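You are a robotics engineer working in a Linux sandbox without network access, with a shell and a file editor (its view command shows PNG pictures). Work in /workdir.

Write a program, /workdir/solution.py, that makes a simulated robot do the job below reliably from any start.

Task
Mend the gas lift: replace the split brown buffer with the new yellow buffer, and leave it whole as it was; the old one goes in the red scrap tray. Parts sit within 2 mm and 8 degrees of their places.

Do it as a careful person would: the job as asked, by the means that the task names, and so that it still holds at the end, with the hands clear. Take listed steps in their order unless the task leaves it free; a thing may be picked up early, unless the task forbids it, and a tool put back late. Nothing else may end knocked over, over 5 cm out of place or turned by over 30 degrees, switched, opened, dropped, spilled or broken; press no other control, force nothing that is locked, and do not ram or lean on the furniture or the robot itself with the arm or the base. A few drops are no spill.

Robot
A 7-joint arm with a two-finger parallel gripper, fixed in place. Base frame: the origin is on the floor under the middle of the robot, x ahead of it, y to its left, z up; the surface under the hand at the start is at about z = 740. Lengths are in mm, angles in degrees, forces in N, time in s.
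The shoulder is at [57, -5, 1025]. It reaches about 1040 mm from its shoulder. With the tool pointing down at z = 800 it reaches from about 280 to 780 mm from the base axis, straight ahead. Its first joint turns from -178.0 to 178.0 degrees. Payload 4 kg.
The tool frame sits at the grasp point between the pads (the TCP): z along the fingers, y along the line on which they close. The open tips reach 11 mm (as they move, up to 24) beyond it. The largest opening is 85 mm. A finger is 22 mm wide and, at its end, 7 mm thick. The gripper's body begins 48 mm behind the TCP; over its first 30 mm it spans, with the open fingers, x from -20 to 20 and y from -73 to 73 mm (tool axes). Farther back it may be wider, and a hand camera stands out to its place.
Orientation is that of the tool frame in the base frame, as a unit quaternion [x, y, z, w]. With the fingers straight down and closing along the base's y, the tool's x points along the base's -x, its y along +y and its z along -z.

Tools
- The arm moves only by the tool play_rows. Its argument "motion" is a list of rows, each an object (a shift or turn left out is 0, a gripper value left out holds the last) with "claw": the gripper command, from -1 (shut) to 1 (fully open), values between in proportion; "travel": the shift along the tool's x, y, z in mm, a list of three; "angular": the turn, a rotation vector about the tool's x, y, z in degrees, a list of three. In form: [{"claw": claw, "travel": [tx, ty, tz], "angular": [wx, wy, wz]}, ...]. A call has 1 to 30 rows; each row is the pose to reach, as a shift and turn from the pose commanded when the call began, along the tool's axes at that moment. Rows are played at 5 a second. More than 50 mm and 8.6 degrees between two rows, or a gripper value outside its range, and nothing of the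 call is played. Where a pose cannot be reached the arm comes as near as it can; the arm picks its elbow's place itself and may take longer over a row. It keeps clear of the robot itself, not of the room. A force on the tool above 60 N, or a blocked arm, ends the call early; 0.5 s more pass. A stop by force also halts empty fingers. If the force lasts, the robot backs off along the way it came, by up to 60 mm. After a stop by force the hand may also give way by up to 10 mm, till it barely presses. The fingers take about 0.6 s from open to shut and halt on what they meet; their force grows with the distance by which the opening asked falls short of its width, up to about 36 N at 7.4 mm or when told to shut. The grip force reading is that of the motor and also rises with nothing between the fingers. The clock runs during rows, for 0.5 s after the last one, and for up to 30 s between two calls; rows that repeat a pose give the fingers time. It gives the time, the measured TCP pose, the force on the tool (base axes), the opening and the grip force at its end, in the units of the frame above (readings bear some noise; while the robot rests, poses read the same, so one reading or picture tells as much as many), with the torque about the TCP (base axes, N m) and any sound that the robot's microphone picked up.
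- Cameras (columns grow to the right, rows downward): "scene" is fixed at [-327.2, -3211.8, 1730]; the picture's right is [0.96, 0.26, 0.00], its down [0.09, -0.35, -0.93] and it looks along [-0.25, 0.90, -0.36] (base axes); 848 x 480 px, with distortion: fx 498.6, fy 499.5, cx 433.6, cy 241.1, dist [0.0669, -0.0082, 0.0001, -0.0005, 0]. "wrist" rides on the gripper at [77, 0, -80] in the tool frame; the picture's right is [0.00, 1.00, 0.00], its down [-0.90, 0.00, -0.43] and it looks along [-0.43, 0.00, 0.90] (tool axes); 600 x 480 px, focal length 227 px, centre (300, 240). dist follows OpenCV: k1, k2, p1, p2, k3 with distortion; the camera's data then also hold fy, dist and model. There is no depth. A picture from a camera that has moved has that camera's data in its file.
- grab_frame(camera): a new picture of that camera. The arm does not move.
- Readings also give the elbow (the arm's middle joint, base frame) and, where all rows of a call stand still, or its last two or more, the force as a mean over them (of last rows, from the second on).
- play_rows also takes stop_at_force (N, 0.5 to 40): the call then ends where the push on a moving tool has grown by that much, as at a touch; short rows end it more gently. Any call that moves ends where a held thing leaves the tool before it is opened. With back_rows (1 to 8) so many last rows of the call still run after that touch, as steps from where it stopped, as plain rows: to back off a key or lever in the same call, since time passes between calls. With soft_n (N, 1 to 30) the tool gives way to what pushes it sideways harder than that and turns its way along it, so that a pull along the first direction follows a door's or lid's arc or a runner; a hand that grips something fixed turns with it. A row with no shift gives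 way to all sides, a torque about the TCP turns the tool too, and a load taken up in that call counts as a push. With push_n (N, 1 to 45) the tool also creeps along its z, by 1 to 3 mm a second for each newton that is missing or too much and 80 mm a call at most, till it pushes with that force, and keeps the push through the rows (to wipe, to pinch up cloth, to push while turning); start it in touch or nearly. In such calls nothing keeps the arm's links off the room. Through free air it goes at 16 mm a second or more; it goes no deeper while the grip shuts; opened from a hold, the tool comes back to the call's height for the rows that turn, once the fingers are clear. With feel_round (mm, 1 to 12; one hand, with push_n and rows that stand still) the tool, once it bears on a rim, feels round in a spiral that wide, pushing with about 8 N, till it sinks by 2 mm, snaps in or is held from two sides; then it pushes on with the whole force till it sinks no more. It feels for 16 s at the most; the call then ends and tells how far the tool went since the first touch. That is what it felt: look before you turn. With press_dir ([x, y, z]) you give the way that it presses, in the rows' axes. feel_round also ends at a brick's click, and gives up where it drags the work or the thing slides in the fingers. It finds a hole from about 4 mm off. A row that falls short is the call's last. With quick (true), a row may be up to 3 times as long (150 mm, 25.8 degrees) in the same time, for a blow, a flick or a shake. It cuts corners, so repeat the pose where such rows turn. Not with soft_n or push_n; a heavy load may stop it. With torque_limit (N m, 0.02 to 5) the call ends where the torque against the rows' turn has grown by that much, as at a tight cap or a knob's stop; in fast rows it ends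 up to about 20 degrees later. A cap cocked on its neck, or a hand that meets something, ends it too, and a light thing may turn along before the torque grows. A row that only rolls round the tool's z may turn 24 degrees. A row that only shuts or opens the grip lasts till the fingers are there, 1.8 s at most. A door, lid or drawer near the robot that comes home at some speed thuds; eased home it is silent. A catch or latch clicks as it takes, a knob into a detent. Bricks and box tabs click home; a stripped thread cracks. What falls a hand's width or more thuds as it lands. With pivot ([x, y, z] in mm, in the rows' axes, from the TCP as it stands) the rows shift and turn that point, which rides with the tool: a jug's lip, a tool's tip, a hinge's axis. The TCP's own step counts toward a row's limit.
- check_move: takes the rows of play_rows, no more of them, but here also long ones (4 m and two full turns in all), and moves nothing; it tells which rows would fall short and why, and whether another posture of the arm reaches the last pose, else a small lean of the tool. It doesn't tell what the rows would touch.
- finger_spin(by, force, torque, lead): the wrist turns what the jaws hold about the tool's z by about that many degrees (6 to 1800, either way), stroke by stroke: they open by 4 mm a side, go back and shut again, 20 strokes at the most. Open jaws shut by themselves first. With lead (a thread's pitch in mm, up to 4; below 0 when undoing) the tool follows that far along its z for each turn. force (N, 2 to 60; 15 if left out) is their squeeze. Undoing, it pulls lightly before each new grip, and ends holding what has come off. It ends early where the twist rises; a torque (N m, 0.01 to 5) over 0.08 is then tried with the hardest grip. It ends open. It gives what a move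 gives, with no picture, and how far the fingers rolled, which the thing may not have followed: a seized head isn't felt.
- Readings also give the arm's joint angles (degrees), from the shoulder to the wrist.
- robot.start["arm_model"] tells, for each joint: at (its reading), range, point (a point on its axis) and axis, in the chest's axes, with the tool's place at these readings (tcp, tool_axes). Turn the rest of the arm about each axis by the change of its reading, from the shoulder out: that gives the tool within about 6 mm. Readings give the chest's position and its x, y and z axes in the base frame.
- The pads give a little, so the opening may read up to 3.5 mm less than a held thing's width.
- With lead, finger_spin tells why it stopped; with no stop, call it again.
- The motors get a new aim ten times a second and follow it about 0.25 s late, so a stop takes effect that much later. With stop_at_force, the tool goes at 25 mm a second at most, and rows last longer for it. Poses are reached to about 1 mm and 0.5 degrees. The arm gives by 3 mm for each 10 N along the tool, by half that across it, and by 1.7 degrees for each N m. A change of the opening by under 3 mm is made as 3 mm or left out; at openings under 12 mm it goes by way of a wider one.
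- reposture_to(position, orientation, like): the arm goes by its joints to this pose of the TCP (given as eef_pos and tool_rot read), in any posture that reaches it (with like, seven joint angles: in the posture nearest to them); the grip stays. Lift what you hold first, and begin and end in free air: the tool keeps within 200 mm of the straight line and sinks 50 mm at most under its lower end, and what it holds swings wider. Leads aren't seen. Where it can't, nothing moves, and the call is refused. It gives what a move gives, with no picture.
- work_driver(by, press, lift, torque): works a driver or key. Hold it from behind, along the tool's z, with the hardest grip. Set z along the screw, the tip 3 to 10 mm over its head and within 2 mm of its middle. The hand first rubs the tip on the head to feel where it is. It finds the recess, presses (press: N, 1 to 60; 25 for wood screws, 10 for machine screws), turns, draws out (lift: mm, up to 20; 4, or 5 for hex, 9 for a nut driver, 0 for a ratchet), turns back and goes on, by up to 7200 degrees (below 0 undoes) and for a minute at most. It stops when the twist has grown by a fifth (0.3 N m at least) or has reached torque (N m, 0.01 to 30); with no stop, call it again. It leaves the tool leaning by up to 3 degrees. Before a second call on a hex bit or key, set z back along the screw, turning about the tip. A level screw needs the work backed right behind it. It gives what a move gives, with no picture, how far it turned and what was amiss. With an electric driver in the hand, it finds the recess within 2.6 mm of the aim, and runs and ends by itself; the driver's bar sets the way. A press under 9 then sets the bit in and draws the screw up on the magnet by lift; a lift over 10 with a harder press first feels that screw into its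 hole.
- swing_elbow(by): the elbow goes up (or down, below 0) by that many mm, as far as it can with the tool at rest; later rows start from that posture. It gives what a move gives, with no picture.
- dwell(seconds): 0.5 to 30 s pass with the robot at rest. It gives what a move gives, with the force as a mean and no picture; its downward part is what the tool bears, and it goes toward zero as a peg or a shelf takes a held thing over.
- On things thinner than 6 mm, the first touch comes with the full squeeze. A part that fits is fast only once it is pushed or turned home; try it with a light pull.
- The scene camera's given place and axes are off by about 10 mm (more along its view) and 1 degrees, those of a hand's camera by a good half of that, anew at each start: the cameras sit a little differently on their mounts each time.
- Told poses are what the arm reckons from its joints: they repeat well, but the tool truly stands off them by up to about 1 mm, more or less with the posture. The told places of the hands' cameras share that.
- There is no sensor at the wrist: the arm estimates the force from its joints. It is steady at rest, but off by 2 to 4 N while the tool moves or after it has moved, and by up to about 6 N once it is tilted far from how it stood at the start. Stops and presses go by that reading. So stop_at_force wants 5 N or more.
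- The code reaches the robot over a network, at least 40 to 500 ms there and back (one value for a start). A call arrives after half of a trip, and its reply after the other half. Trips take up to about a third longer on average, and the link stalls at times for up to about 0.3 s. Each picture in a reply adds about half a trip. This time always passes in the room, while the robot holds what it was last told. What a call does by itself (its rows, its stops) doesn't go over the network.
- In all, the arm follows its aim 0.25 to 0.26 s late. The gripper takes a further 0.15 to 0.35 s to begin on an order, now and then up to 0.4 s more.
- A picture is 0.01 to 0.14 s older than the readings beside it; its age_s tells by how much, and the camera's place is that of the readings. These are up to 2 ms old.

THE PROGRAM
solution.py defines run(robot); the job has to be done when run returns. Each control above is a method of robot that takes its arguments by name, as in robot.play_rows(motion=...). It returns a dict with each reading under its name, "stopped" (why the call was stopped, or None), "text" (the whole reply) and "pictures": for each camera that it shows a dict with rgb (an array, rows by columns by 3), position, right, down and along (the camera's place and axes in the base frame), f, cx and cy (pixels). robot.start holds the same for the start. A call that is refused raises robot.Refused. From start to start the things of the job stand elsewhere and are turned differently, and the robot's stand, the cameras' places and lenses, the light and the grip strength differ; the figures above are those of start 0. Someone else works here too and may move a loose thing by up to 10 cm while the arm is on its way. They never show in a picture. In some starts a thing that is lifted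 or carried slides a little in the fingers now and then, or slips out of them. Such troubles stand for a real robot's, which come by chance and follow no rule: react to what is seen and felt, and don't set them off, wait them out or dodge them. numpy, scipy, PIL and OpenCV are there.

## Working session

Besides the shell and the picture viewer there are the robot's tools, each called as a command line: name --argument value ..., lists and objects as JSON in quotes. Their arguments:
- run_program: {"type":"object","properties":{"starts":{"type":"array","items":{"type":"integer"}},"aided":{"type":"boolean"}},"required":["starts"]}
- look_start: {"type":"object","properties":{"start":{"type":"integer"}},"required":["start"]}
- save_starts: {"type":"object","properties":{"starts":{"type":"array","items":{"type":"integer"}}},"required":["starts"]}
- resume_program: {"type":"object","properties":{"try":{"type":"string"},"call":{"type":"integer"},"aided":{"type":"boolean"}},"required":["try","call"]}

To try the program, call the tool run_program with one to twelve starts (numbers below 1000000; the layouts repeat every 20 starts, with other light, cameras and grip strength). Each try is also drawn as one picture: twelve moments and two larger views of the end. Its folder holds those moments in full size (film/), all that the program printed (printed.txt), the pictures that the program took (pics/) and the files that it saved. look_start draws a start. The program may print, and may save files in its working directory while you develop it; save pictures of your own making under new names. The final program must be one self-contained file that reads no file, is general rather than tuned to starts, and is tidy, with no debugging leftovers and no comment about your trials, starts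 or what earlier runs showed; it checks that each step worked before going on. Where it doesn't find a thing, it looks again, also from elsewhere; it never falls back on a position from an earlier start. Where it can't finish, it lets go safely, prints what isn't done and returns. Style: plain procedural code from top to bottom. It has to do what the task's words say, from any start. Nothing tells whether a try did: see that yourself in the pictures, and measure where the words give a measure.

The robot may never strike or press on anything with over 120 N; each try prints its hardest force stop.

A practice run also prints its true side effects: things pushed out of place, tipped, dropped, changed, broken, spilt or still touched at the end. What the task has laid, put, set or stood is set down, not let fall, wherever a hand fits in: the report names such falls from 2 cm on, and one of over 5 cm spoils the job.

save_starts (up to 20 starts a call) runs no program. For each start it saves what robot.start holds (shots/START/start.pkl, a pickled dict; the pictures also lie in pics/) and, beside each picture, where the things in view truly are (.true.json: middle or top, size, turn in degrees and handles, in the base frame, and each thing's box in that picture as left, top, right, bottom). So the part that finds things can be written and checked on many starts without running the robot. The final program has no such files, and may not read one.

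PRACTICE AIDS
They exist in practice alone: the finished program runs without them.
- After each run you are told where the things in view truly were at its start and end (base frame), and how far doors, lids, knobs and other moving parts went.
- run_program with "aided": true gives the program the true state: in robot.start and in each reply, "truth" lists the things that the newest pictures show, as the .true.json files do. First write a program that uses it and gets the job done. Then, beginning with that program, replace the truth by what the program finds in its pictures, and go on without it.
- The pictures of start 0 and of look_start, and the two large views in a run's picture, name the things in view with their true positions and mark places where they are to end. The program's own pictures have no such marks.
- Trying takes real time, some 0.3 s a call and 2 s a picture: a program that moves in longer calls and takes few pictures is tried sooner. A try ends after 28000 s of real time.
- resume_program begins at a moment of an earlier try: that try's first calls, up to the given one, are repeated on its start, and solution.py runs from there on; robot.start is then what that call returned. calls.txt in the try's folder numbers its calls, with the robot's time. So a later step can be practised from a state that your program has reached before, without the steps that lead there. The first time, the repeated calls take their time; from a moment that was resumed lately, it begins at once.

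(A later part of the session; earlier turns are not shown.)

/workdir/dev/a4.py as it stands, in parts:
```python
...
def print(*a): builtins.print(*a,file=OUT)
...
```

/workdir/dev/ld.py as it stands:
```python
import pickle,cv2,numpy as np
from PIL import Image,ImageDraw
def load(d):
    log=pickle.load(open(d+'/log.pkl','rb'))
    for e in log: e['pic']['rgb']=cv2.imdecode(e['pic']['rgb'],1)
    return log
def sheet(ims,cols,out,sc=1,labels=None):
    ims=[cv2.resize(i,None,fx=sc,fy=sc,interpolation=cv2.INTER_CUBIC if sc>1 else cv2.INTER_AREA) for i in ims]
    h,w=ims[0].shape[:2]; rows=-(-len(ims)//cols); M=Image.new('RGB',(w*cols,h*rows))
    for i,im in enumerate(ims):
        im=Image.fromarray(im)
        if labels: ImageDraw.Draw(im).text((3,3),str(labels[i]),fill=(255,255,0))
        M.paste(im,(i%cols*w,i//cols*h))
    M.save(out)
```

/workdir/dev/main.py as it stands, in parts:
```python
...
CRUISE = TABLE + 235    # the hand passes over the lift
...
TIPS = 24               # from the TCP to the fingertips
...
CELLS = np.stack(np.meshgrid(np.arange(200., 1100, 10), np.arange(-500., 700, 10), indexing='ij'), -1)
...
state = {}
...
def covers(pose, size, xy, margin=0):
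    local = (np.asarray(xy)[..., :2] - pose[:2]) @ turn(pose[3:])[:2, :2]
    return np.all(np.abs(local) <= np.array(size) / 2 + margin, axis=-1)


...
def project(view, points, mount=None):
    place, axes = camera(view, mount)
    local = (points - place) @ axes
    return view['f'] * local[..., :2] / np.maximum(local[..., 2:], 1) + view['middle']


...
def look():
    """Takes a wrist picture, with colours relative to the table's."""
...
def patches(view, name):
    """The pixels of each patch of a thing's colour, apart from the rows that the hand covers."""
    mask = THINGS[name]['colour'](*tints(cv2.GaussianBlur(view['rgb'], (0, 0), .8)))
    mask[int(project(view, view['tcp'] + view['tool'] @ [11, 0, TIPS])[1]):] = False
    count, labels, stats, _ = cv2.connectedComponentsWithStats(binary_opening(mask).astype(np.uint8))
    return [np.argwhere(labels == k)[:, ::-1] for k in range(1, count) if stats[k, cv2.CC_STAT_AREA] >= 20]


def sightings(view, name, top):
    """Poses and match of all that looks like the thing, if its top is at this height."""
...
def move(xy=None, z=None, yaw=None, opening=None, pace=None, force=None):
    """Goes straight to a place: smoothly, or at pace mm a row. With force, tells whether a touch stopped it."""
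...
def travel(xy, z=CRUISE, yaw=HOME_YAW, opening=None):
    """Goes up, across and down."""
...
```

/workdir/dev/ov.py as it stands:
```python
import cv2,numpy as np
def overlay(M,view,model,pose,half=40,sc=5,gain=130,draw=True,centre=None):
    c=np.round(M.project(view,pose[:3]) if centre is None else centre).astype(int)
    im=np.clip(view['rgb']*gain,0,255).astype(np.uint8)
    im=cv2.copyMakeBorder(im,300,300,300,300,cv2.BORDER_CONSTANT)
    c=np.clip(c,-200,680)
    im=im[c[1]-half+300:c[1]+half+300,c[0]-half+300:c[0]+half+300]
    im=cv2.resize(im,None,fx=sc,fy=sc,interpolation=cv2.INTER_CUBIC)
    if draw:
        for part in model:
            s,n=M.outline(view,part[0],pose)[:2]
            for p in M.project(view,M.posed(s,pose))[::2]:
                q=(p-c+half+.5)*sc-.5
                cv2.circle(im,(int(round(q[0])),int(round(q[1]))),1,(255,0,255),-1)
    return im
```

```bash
            before, view = state['at'][name], look()
            if not recognise(view, name):
                search_for(name)
                break
            if gap(before, state['at'][name]) > 12:
                break
            if z is None:
                return view
            move(plan(state['at'][name])[0], z)
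    raise Setback(f'{name} does not stay in sight')


def take(name, pose):
    """Grips a part from just above it and notes how it sits in the fingers."""
    thing = THINGS[name]
    if move(pose, pose[2] + thing['grip'], pace=5, force=10):
        raise Setback(f'the fingers met something beside {name}')
    set_fingers(0)
    if abs(state['width'] - thing['size'][0]) > 3.5:
        raise Setback(f'the fingers did not close on {name}')
    state['at'].pop(name, None)
    state['held'], state['tilt'] = name, (turn([0, 0, state['yaw']]) @ DOWN).T @ state['axes']
    view = look()
    seen, match = fit(view, thing['outlines'], pose, [1, 1, 0, 0, 0, 0], (3, 2))
    state['grasp'] = state['axes'].T @ ((seen if match > .4 else pose)[:3] - state['tcp'])


def opening_for(name):
    return THINGS[name]['size'][0] + 18


def look_at_lift(name):
    """A picture from over the lift, with the fingers ready for this part."""
    travel(state['lift'], opening=opening_for(name))
    move(state['lift'], CRUISE - 15)
    return look()


def fetch(name):
    """Grips the cap, the tube or a buffer, wherever it stands. Tells whether that is on the lift."""
    thing = THINGS[name]
    if gap(state['at'][name], state['lift']) < 60:
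        pose = on_lift(look_at_lift(name), name)
        if pose is not None:
            take(name, upright(state['lift'], thing['seat'] + thing['height']))
            return True

    def plan(pose):
        tcp = pose[:3] + (0, 0, thing['grip'])
        return tcp, pose[2] + 45, clear_yaw(tcp, name)

    set_fingers(opening_for(name))
    come_over(name, plan)
    take(name, state['at'][name])
    return False


def release():
    name, state['held'] = state['held'], None
    set_fingers(opening_for(name))
    state['tilt'] = np.eye(3)


def set_down(floor):
    """Lowers the held part until it touches, and lets it go."""
    name = state['held']
    move(z=floor + hang() + 16)
    if not move(z=floor + hang() - 12, pace=2, force=6):
        raise Unfinished(f'{name} did not touch down')
    state['at'][name] = upright(state['tcp'] + state['axes'] @ state['grasp'], floor + THINGS[name]['height'])
    release()


def park(near):
    """Stands the held part on free table."""
    name = state['held']
    carry(free_spot(near))
    set_down(TABLE)
    move(z=state['at'][name][2] + 55)
    if not recognise(look(), name):
        raise Setback(f'{name} does not stand where it was put')


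def thread(aim, tip, seat, force):
    """Lowers the held part over a pin to its seat and lets it go. aim(view) gives the pin's place."""
    name = state['held']
    height = THINGS[name]['height']
    for nudge in ((0, 0), (0, 0), (0, 1), (0, -1), (1, 0), (-1, 0), (0, 2), (0, -2)):
        for _ in range(5):
            view = look()
            pose = held_pose(view)
            error = np.append(aim(view)[:2] + nudge, tip + 5 + height) - pose[:3]
            if np.hypot(*error[:2]) < .4 and abs(error[2]) < 3:
                break
            move(state['tcp'] + error, state['tcp'][2] + error[2], pace=15)
        above = state['tcp'][2]
        bottom = above - (pose[2] - height - seat)
        if above - bottom < 40 or not move(z=bottom + 20, pace=5, force=force):
            move(z=bottom - 1, pace=2, force=force)
        if held_pose(look())[2] - height < seat + 4:
            return release()
        move(z=above + 5, pace=10)
    raise Unfinished(f'{name} does not go on')


def thread_on_lift(force):
    carry(state['lift'])
    thread(lambda view: state['lift'], PIN_TIP, THINGS[state['held']]['seat'], force)


def peg_place(peg):
    return posed([0, PEGS[peg], 0], state['at']['board'])


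def come_over_peg(peg, low):
    return come_over('board', lambda pose: (peg_place(peg), low, HOME_YAW))


def thread_on_peg(peg, seat, force):
    def aim(view):
        if not recognise(view, 'board'):
            come_over_peg(peg, PEG_TIP + 16 + hang())
        return peg_place(peg)

    come_over_peg(peg, PEG_TIP + 16 + hang())
    thread(aim, PEG_TIP, seat, force)


def pile_on_lift():
    state['on lift'], pose = pile_at(look_at_lift(BEARING), state['lift'], BEARING_SEAT, .5, state['on lift'])
    return state['on lift'], pose


def pile_on_peg(peg, view):
    state['on pegs'][peg], pose = pile_at(view, peg_place(peg), PEG_SEAT, 1.5, state['on pegs'][peg])
    return state['on pegs'][peg], pose


def park_pile():
    """Puts the held discs on a free peg."""
    if all(state['on pegs']):
        raise Unfinished('no peg is free')
    peg = state['on pegs'].index(())
    discs = state['held']
    thread_on_peg(peg, PEG_SEAT, 6)
    state['on pegs'][peg] = discs
    move(z=PEG_SEAT + 55)
    if not pile_on_peg(peg, look())[0]:
        raise Setback('the discs are not on their peg')


# ---------------------------------------------------------------- the steps of the job

def find_lift(views):
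    """The cap on the lift is the blue thing that is seen at the same place from two lookouts."""
    seen = [(k, pose) for k, view in enumerate(views)
            for pose, match in sightings(view, 'cap', CAP_SEAT + THINGS['cap']['height']) if match > .45]
    groups = [[(k, other) for k, other in seen if gap(pose, other) < 12] for _, pose in seen]
    group = max(groups, key=len, default=[])
    return [(views[k], pose) for k, pose in group] if len({k for k, _ in group}) > 1 else []


def calibrate(shots):
    """Finds how the camera sits on the hand, from views of the cap. Tells whether they agree."""
    outlines = THINGS['cap']['outlines']
    views, poses = zip(*shots)
    values = np.concatenate([state['mount'], np.mean(poses, axis=0)[:2], [0]])
    for _ in range(3):
        seen = [edges_near(view, outlines, pose, 2.5) for view, pose in zip(views, poses)]

        def residuals(values):
            cap = upright(values[6:8], poses[0][2])
            misfits = [(misfit(view, edges, cap, values) + values[8]) * edges[3] for view, edges in zip(views, seen)]
            return np.concatenate(misfits + [values[:3] / 5, values[3:6] * 2])

        result = least_squares(residuals, values, loss='soft_l1', f_scale=.6)
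        values = result.x
        state['mount'] = values[:6]
        poses = [upright(values[6:8], poses[0][2])] * len(views)
    # The TCP's readings are a fixed vector in the camera's axes from its place, and a small level shift.
    terms = np.vstack([np.hstack([view['axes'], np.eye(3)[:, :2]]) for view in views])
    spans = np.concatenate([view['tcp'] - view['place'] for view in views])
    state['tcp from camera'] = np.linalg.lstsq(terms, spans, rcond=None)[0][:3]
    state['lift'] = fit(views[-1], outlines, poses[0], [1, 1, 0, 0, 0, 0])[0][:2]
    return np.median(abs(result.fun)) < .5


def survey():
    start = np.append(LOOKOUTS[0], HIGH)
    state['axes'] = attitude(start, HOME_YAW)
    reply = state['robot'].reposture_to(position=start.tolist(), like=[-7, 30, 0, 65, 0, 85, 97],
                                        orientation=Rotation.from_matrix(state['axes']).as_quat().tolist())
    state['tcp'], state['yaw'] = np.array(reply['eef_pos'], float), HOME_YAW
    state.pop('tcp from camera', None)
    views, shots = [], []
    for xy in LOOKOUTS + MORE_LOOKOUTS:
        move(xy, HIGH, opening=85)
        views.append(look())
        if len(views) >= len(LOOKOUTS):
            shots = find_lift(views)
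            if shots:
                break
    else:
        raise Unfinished('the lift is nowhere to be seen')
    cap = shots[0][1]
    for shift, rise, yaw in (((0, -110), 25, -90), ((-20, 0), -10, -30), ((35, -30), -10, -115),
                             ((0, 0), -10, -205), ((-50, -20), 35, -150), ((0, 0), -15, -90)):
        move(cap[:2] + shift, CRUISE + rise, yaw) if yaw != -90 or rise < 0 else travel(cap[:2] + shift, CRUISE + rise)
        views.append(look())
        near = [pose for pose, match in sightings(views[-1], 'cap', cap[2]) if gap(pose, cap) < 35]
        if not near:
            raise Setback('the cap is not where it seemed to be')
        shots.append((views[-1], near[0]))
    if not calibrate(shots):
        raise Setback('the views of the cap do not agree')
    for view in views:
        note_table(view)
    for name in ('cap', 'tube', 'old buffer'):
        state['at'][name] = upright(state['lift'], THINGS[name]['seat'] + THINGS[name]['height'])
    for name in ('board', 'tray', 'new buffer'):
        if not any(recognise(view, name) for view in views):
            search_for(name)


def take_cap_off():
    if fetch('cap'):
        move(z=state['tcp'][2] + 18, pace=3)
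    park(state['lift'])


def take_tube_off():
    """Grease holds the top washer in the tube until that is let go, so the tube is stood over a peg."""
    if fetch('tube'):
        # The ball cage clings as well at first: it is given time to drop back while the pin still guides it.
        move(z=state['tcp'][2] + 10, pace=2)
        state['robot'].dwell(seconds=10)
        move(z=PIN_TIP + 16 + hang())
        held_pose(look())
    thread_on_peg(0, BOARD_TOP, 6)
    state['at']['tube'] = upright(peg_place(0), BOARD_TOP + THINGS['tube']['height'])
    state['on pegs'][0] = BEARING[2:]
    state['robot'].dwell(seconds=1)


def park_tube():
    fetch('tube')
    park(peg_place(0))


def take_bearing_off():
    for _ in range(4):
        discs, pose = pile_on_lift()
        if not discs:
            return
        take(discs, pose)
        state['on lift'] = ()
        move(z=PIN_TIP + 5 + hang(), pace=8)
        park_pile()
    raise Unfinished('the bearing does not come off')


def scrap_old_buffer():
    if fetch('old buffer'):
        move(z=PIN_TIP + 16 + hang(), pace=12)
        held_pose(look())

    def plan(tray):
        tcp = np.append(tray[:2], TRAY_FLOOR + hang())
        yaw = clear_yaw(tcp)
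        tcp[:2] -= TIPS * attitude(tcp, yaw)[:2, 2]
        return tcp, tray[2] + 50 + hang(), yaw

    come_over('tray', plan)
    move(plan(state['at']['tray'])[0])
    set_down(TRAY_FLOOR)
    move(z=TRAY_FLOOR + 110)
    view = look()
    middles = [on_plane(view, pixels.mean(0), TRAY_FLOOR + 12) for pixels in patches(view, 'old buffer')]
    if not any(covers(state['at']['tray'], THINGS['tray']['size'], middle, -12) for middle in middles):
        raise Setback('the old buffer is not in the tray')


def put_on_lift(name, force):
    fetch(name)
    thread_on_lift(force)
    state['at'][name] = upright(state['lift'], THINGS[name]['seat'] + THINGS[name]['height'])
    if on_lift(look_at_lift(name), name) is None:
        raise Setback(f'{name} is not seated')


def fit_new_buffer():
    put_on_lift('new buffer', 10)


def put_bearing_back():
    for _ in range(8):
        discs, _ = pile_on_lift()
        if discs == BEARING:
            return
        if discs != BEARING[:len(discs)]:
            take_bearing_off()
            continue
        wanted = BEARING[len(discs):]
        for peg in reversed(range(len(PEGS))):
            if state['on pegs'][peg]:
                pile, pose = pile_on_peg(peg, come_over_peg(peg, PEG_SEAT + 55))
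                if pile and pile == wanted[:len(pile)]:
                    take(pile, pose)
                    state['on pegs'][peg] = ()
                    move(z=PEG_TIP + 5 + hang(), pace=8)
                    thread_on_lift(6)
                    state['on lift'] = discs + pile
                    break
        else:
            raise Unfinished(f'a {wanted[0]} is missing')
    raise Unfinished('the bearing does not go together')


def put_tube_back():
    put_on_lift('tube', 10)


def put_cap_back():
    put_on_lift('cap', 8)


def press_cap_home():
    """Presses on the cap with the shut fingertips until it snaps."""
    top = CAP_SEAT + THINGS['cap']['height']
    travel(state['lift'], CRUISE, opening=0)
    look()
    move(state['lift'], top + TIPS + 8)
    move(z=top + TIPS - 6, pace=2, force=8)
    reply = play([{'claw': -1}] * 12, state['axes'], push_n=45)
    move(z=CRUISE + 10)
    if 'snap' not in reply['text']:
        raise Setback('the cap did not snap home')
    if on_lift(look_at_lift('cap'), 'cap') is None:
        raise Setback('the cap is not seated')


def back_off():
    """Opens the empty hand and lifts it clear."""
    state['tilt'] = np.eye(3)
    set_fingers(min(max(state['width'] + 15, 45), 85))
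    move(z=max(CRUISE, state['tcp'][2]))


def persist(step):
    for _ in range(4):
        try:
            return step()
        except Setback as setback:
            reason = str(setback)
            if state['held']:
                continue
            back_off()
    raise Unfinished(reason)


def let_go_safely():
    try:
        if state['held']:
            park(state['tcp'])
        back_off()
    except (Setback, Unfinished, state['robot'].Refused) as trouble:
        print(f'Could not get clear: {trouble}.')


def run(robot):
    state.clear()
    state.update({'robot': robot, 'mount': np.zeros(6), 'bare': np.zeros(CELLS.shape[:2], bool), 'at': {},
                  'held': None, 'tilt': np.eye(3), 'on lift': BEARING[:2], 'on pegs': [()] * len(PEGS)})
    steps = [survey, take_cap_off, take_tube_off, park_tube, take_bearing_off, scrap_old_buffer,
             fit_new_buffer, put_bearing_back, put_tube_back, put_cap_back, press_cap_home]
    for done, step in enumerate(steps):
        try:
            persist(step)
        except (Unfinished, robot.Refused) as trouble:
            let_go_safely()
            left = ', '.join(step.__name__.replace('_', ' ') for step in steps[done:])
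            print(f'Stopped because {trouble}. Not done: {left}.')
            return
    move(z=HIGH, opening=85)
    print('The gas lift has its new buffer and is whole again; the old buffer is in the scrap tray.')
E
cat > dev/wrap.py <<'E'


# ======== development logging
import io as _io, pickle as _pk, traceback as _tb, sys as _sys, time as _time
_L={}
def _p(*a): print(*a,file=_L['out'])
def _r(v): return np.round(np.asarray(v,float),2).tolist() if v is not None else None
def _who():
    f=_sys._getframe(2); n=[]
    while f is not None and len(n)<6:
        if not f.f_code.co_name.startswith(('_','<')) and f.f_code.co_name not in('play','persist','run','look') and f.f_globals is globals(): n.append(f.f_code.co_name)
        f=f.f_back
    return '/'.join(n[::-1])
class _Robot:
    def __init__(s,r): s.r=r; s.start=r.start; s.Refused=r.Refused
    def __getattr__(s,k):
        def call(**kw):
            r=getattr(s.r,k)(**kw)
            if k=='grab_frame':
                pic=dict(r['pictures']['wrist']); pic['rgb']=cv2.imencode('.jpg',pic['rgb'],[cv2.IMWRITE_JPEG_QUALITY,98,cv2.IMWRITE_JPEG_SAMPLING_FACTOR,cv2.IMWRITE_JPEG_SAMPLING_FACTOR_444])[1]
                st={a:(b.copy() if hasattr(b,'copy') else b) for a,b in state.items() if a not in('robot','bare')}
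                _L['log'].append(dict(tag=_who(),pic=pic,state=st,truth=r.get('truth'))); _p('PIC',len(_L['log'])-1,_who())
            elif k!='check_move':
                ex={a:b for a,b in r.items() if a=='heard' or 'reach' in a}
                _p(' ',_who(),r['t'],r['eef_pos'],'F',r['wrist_force'],'w',r['gripper_width'],'g',r['grip_force'],(r['stopped'] or '')[:60],ex or '')
            return r
        return call
def _trace(name,fmt):
    f=globals()[name]
    def _g(*a,**k):
        r=f(*a,**k); _p('   >',name,fmt(a,r)); return r
    globals()[name]=_g
_fit0=fit
def fit(*a,**k):
    r=_fit0(*a,**k); _L['q'].append(round(float(r[1]),2)); return r
def _q():
    q=_L['q'][-8:]; _L['q']=[]; return q
_trace('on_lift',lambda a,r:(a[1],None if r is None else _r(r[:3]-[*state['lift'],0]),_q()))
_trace('recognise',lambda a,r:(a[1],r,_r(state['at'].get(a[1])),_q()))
_trace('pile_at',lambda a,r:(r[0],None if r[1] is None else _r(r[1][:2]-a[1][:2]),_q()))
_trace('held_pose',lambda a,r:(state['held'],_r(r[:3]),'grasp',_r(state['axes']@state['grasp']),_q()))
_trace('take',lambda a,r:(a[0],'grasp',_r(state['axes']@state['grasp']),'vs',_r(a[1][:3]-state['tcp']),_q()))
_trace('calibrate',lambda a,r:(r,len(a[0]),_r(state['mount']),_r(state['lift']),_r(state['tcp from camera']),_q()))
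_trace('free_spot',lambda a,r:_r(r))
_trace('clear_yaw',lambda a,r:(_r(a[0]),r))
def _init(s,*a):
    Exception.__init__(s,*a); _p('!!',type(s).__name__,*a); print('!!',type(s).__name__,*a)
Setback.__init__=_init; Unfinished.__init__=_init
_run=run
def run(robot):
    _L.update(out=_io.StringIO(),log=[],q=[]); t=_time.process_time()
    try: _run(_Robot(robot))
    except Exception: print(_tb.format_exc()[-1500:]); _p(_tb.format_exc())
    _p('cpu',_time.process_time()-t)
    _L['log'][-1]['bare']=state['bare']
    _pk.dump(_L['log'],open('log.pkl','wb')); open('log.txt','w').write(_L['out'].getvalue())
E
cat dev/main.py dev/wrap.py > solution.py; python3 -c "import solution"; wc -l dev/main.py
```

```text
899 dev/main.py
```

run_program --starts '[3]'

```text
start 3: the program ran to its end; ended at 103 s after 66 calls; force stops 0; side effects: none; picture: runs/016_start3/film.png
truly, at the start (base frame, mm): outer tube middle [606.0, 150.0, 852.0], turned -90.0 degrees; scrap top [726.0, 6.0, 744.0], turned -80.0 degrees
truly, at the end (base frame, mm): yellow buffer middle [688.0, 191.0, 751.0], turned 122.0 degrees; outer tube middle [606.0, 150.0, 852.0], turned -90.0 degrees; retaining cap middle [606.0, 150.0, 920.0], turned -90.0 degrees; scrap top [726.0, 6.0, 744.0], turned -80.0 degrees; red scrap tray middle [726.0, 6.0, 757.0], turned -80.0 degrees; parking board middle [576.0, 370.0, 759.0], turned -90.0 degrees; leaflet middle [818.0, 492.0, 873.0], turned -95.0 degrees
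!! Setback the cap is not where it seemed to be
!! Setback the cap is not where it seemed to be
!! Setback the cap is not where it seemed to be
!! Setback the cap is not where it seemed to be
!! Unfinished the cap is not where it seemed to be
Stopped because the cap is not where it seemed to be. Not done: survey, take cap off, take tube off, park tube, take bearing off, scrap old buffer, fit new buffer, put bearing back, put tube back, put cap back, press cap home.
```

```bash
cd /workdir; head -20 runs/016_start3/log.txt | cut -c1-200; cat > dev/rp.py <<'E'
"""replay helper: views from a dev log"""
import sys,pickle,cv2,numpy as np; sys.path.insert(0,'/workdir/dev')
import main as M
from main import state
from ld import sheet
from ov import overlay
from scipy.spatial.transform import Rotation
np.set_printoptions(precision=2,suppress=True,linewidth=200)
def load(d):
    log=pickle.load(open(d+'/log.pkl','rb'))
    for e in log: e['pic']['rgb']=cv2.imdecode(e['pic']['rgb'],1)
    return log
def view(log,k):
    e=log[k]; state.clear(); state.update({a:(b.copy() if hasattr(b,'copy') else b) for a,b in e['state'].items()}); state['bare']=np.zeros(M.CELLS.shape[:2],bool)
    class R:
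        def grab_frame(s,camera): return {'pictures':{'wrist':e['pic']}}
    state['robot']=R(); return M.look()
E
python3 - <<'E'
import sys; sys.path.insert(0,'/workdir/dev')
from rp import *
log=load('/workdir/runs/016_start3')
for k in range(5):
    v=view(log,k); print(k,[len(p) for p in M.patches(v,'cap')],M.sightings(v,'cap',927))
sheet([e['pic']['rgb'] for e in log[:6]],3,'/tmp/a.png',.7)
E
```

```text
  survey 14.2 [559.5, -59.9, 1070.1] F [0.4, -0.2, 1.2] w 85.1 g 0.1  
  survey/move 15.2 [560.7, -60.1, 1070.2] F [0.0, -0.7, 1.4] w 85.1 g 0.1  
PIC 0 survey
  survey/move 17.6 [559.7, 60.2, 1069.7] F [-0.8, -0.2, 0.8] w 85.1 g 0.0  
PIC 1 survey
  survey/move 19.7 [560.4, 180.1, 1070.1] F [0.5, -1.1, -1.3] w 85.1 g 0.1  
PIC 2 survey
  survey/move 21.9 [539.2, 300.4, 1069.2] F [0.7, -0.8, 0.5] w 85.1 g 0.0  
PIC 3 survey
  survey/travel/move 25.1 [602.3, 48.6, 1069.8] F [0.7, -0.3, 0.0] w 85.1 g 0.0  
  survey/travel/move 26.7 [602.1, 48.8, 999.6] F [0.0, 0.0, 0.0] w 85.1 g 0.1  
PIC 4 survey
  survey/move 30.8 [582.1, 159.5, 965.8] F [1.4, 0.5, 0.1] w 85.1 g 0.0  
PIC 5 survey
!! Setback the cap is not where it seemed to be
  back_off/set_fingers 32.3 [582.1, 159.2, 965.9] F [1.4, 0.5, 0.1] w 85.1 g 0.0  
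  back_off/move 33.4 [582.0, 159.2, 974.3] F [1.3, -0.4, -0.4] w 85.1 g 0.0  
  survey 36.0 [559.8, -60.2, 1070.3] F [0.6, 1.5, 0.3] w 85.1 g 0.1  
  survey/move 37.0 [559.9, -59.9, 1070.0] F [0.6, 1.6, 0.4] w 85.1 g 0.0  
PIC 6 survey
0 [] []
1 [396] [(array([601.74, 159.56, 927.  ,   0.  ,   0.  ,   0.  ]), np.float64(1.0))]
2 [112, 310] [(array([602.38, 159.55, 927.  ,   0.  ,   0.  ,   0.  ]), np.float64(1.0))]
3 [73] []
4 [1301] [(array([601.63, 159.32, 927.  ,   0.  ,   0.  ,   0.  ]), np.float64(0.9666666666666667))]
```

View /tmp/a.png

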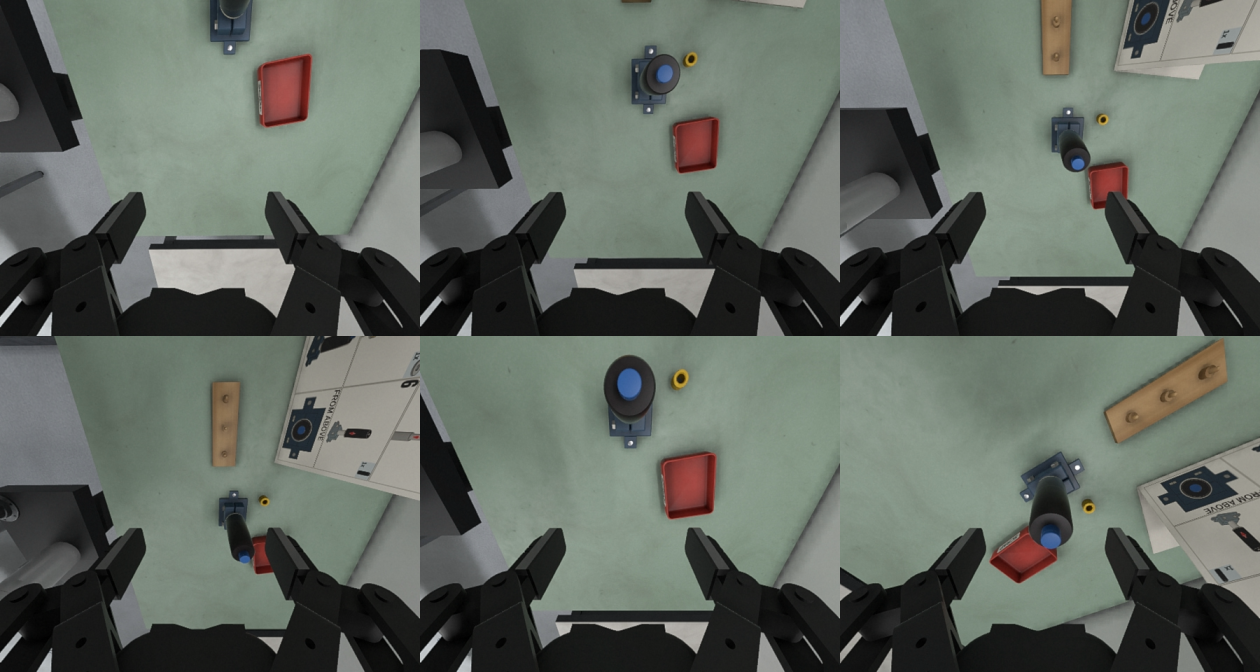

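```bash
cd /workdir; python3 - <<'E'
s=open('dev/main.py').read()
s=s.replace('''    """The pixels of each patch of a thing's colour, apart from the rows that the hand covers."""''','''    """The pixels of each patch of a thing's colour."""''')
s=s.replace('''    mask[int(project(view, view['tcp'] + view['tool'] @ [11, 0, TIPS])[1]):] = False
''','''    if name == 'tube':      # as black as the hand, which fills the lower rows
        mask[int(project(view, view['tcp'] + view['tool'] @ [11, 0, TIPS])[1]):] = False
''')
s=s.replace('''        move(cap[:2] + shift, CRUISE + rise, yaw) if yaw != -90 or rise < 0 else travel(cap[:2] + shift, CRUISE + rise)
''','''        travel(cap[:2] + shift, CRUISE + rise, yaw)
''')
open('dev/main.py','w').write(s)
E
cat dev/main.py dev/wrap.py > solution.py
```

```text
(no output)
```

run_program --starts '[3]' --aided true

```text
start 3: the program ran to its end; ended at 234 s after 149 calls; force stops 0; side effects: none; picture: runs/017_start3/film.png
truly, at the start (base frame, mm): outer tube middle [606.0, 150.0, 852.0], turned -90.0 degrees; scrap top [726.0, 6.0, 744.0], turned -80.0 degrees
truly, at the end (base frame, mm): yellow buffer middle [688.0, 191.0, 751.0], turned 122.0 degrees; outer tube middle [421.0, 299.0, 800.0], turned -90.0 degrees; retaining cap middle [440.0, 139.0, 747.0], turned -90.0 degrees; split brown buffer middle [606.0, 150.0, 861.0], turned -90.0 degrees; scrap top [726.0, 6.0, 744.0], turned -80.0 degrees; red scrap tray middle [726.0, 6.0, 757.0], turned -80.0 degrees
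!! Unfinished old buffer is nowhere to be seen
Stopped because old buffer is nowhere to be seen. Not done: scrap old buffer, fit new buffer, put bearing back, put tube back, put cap back, press cap home.
```

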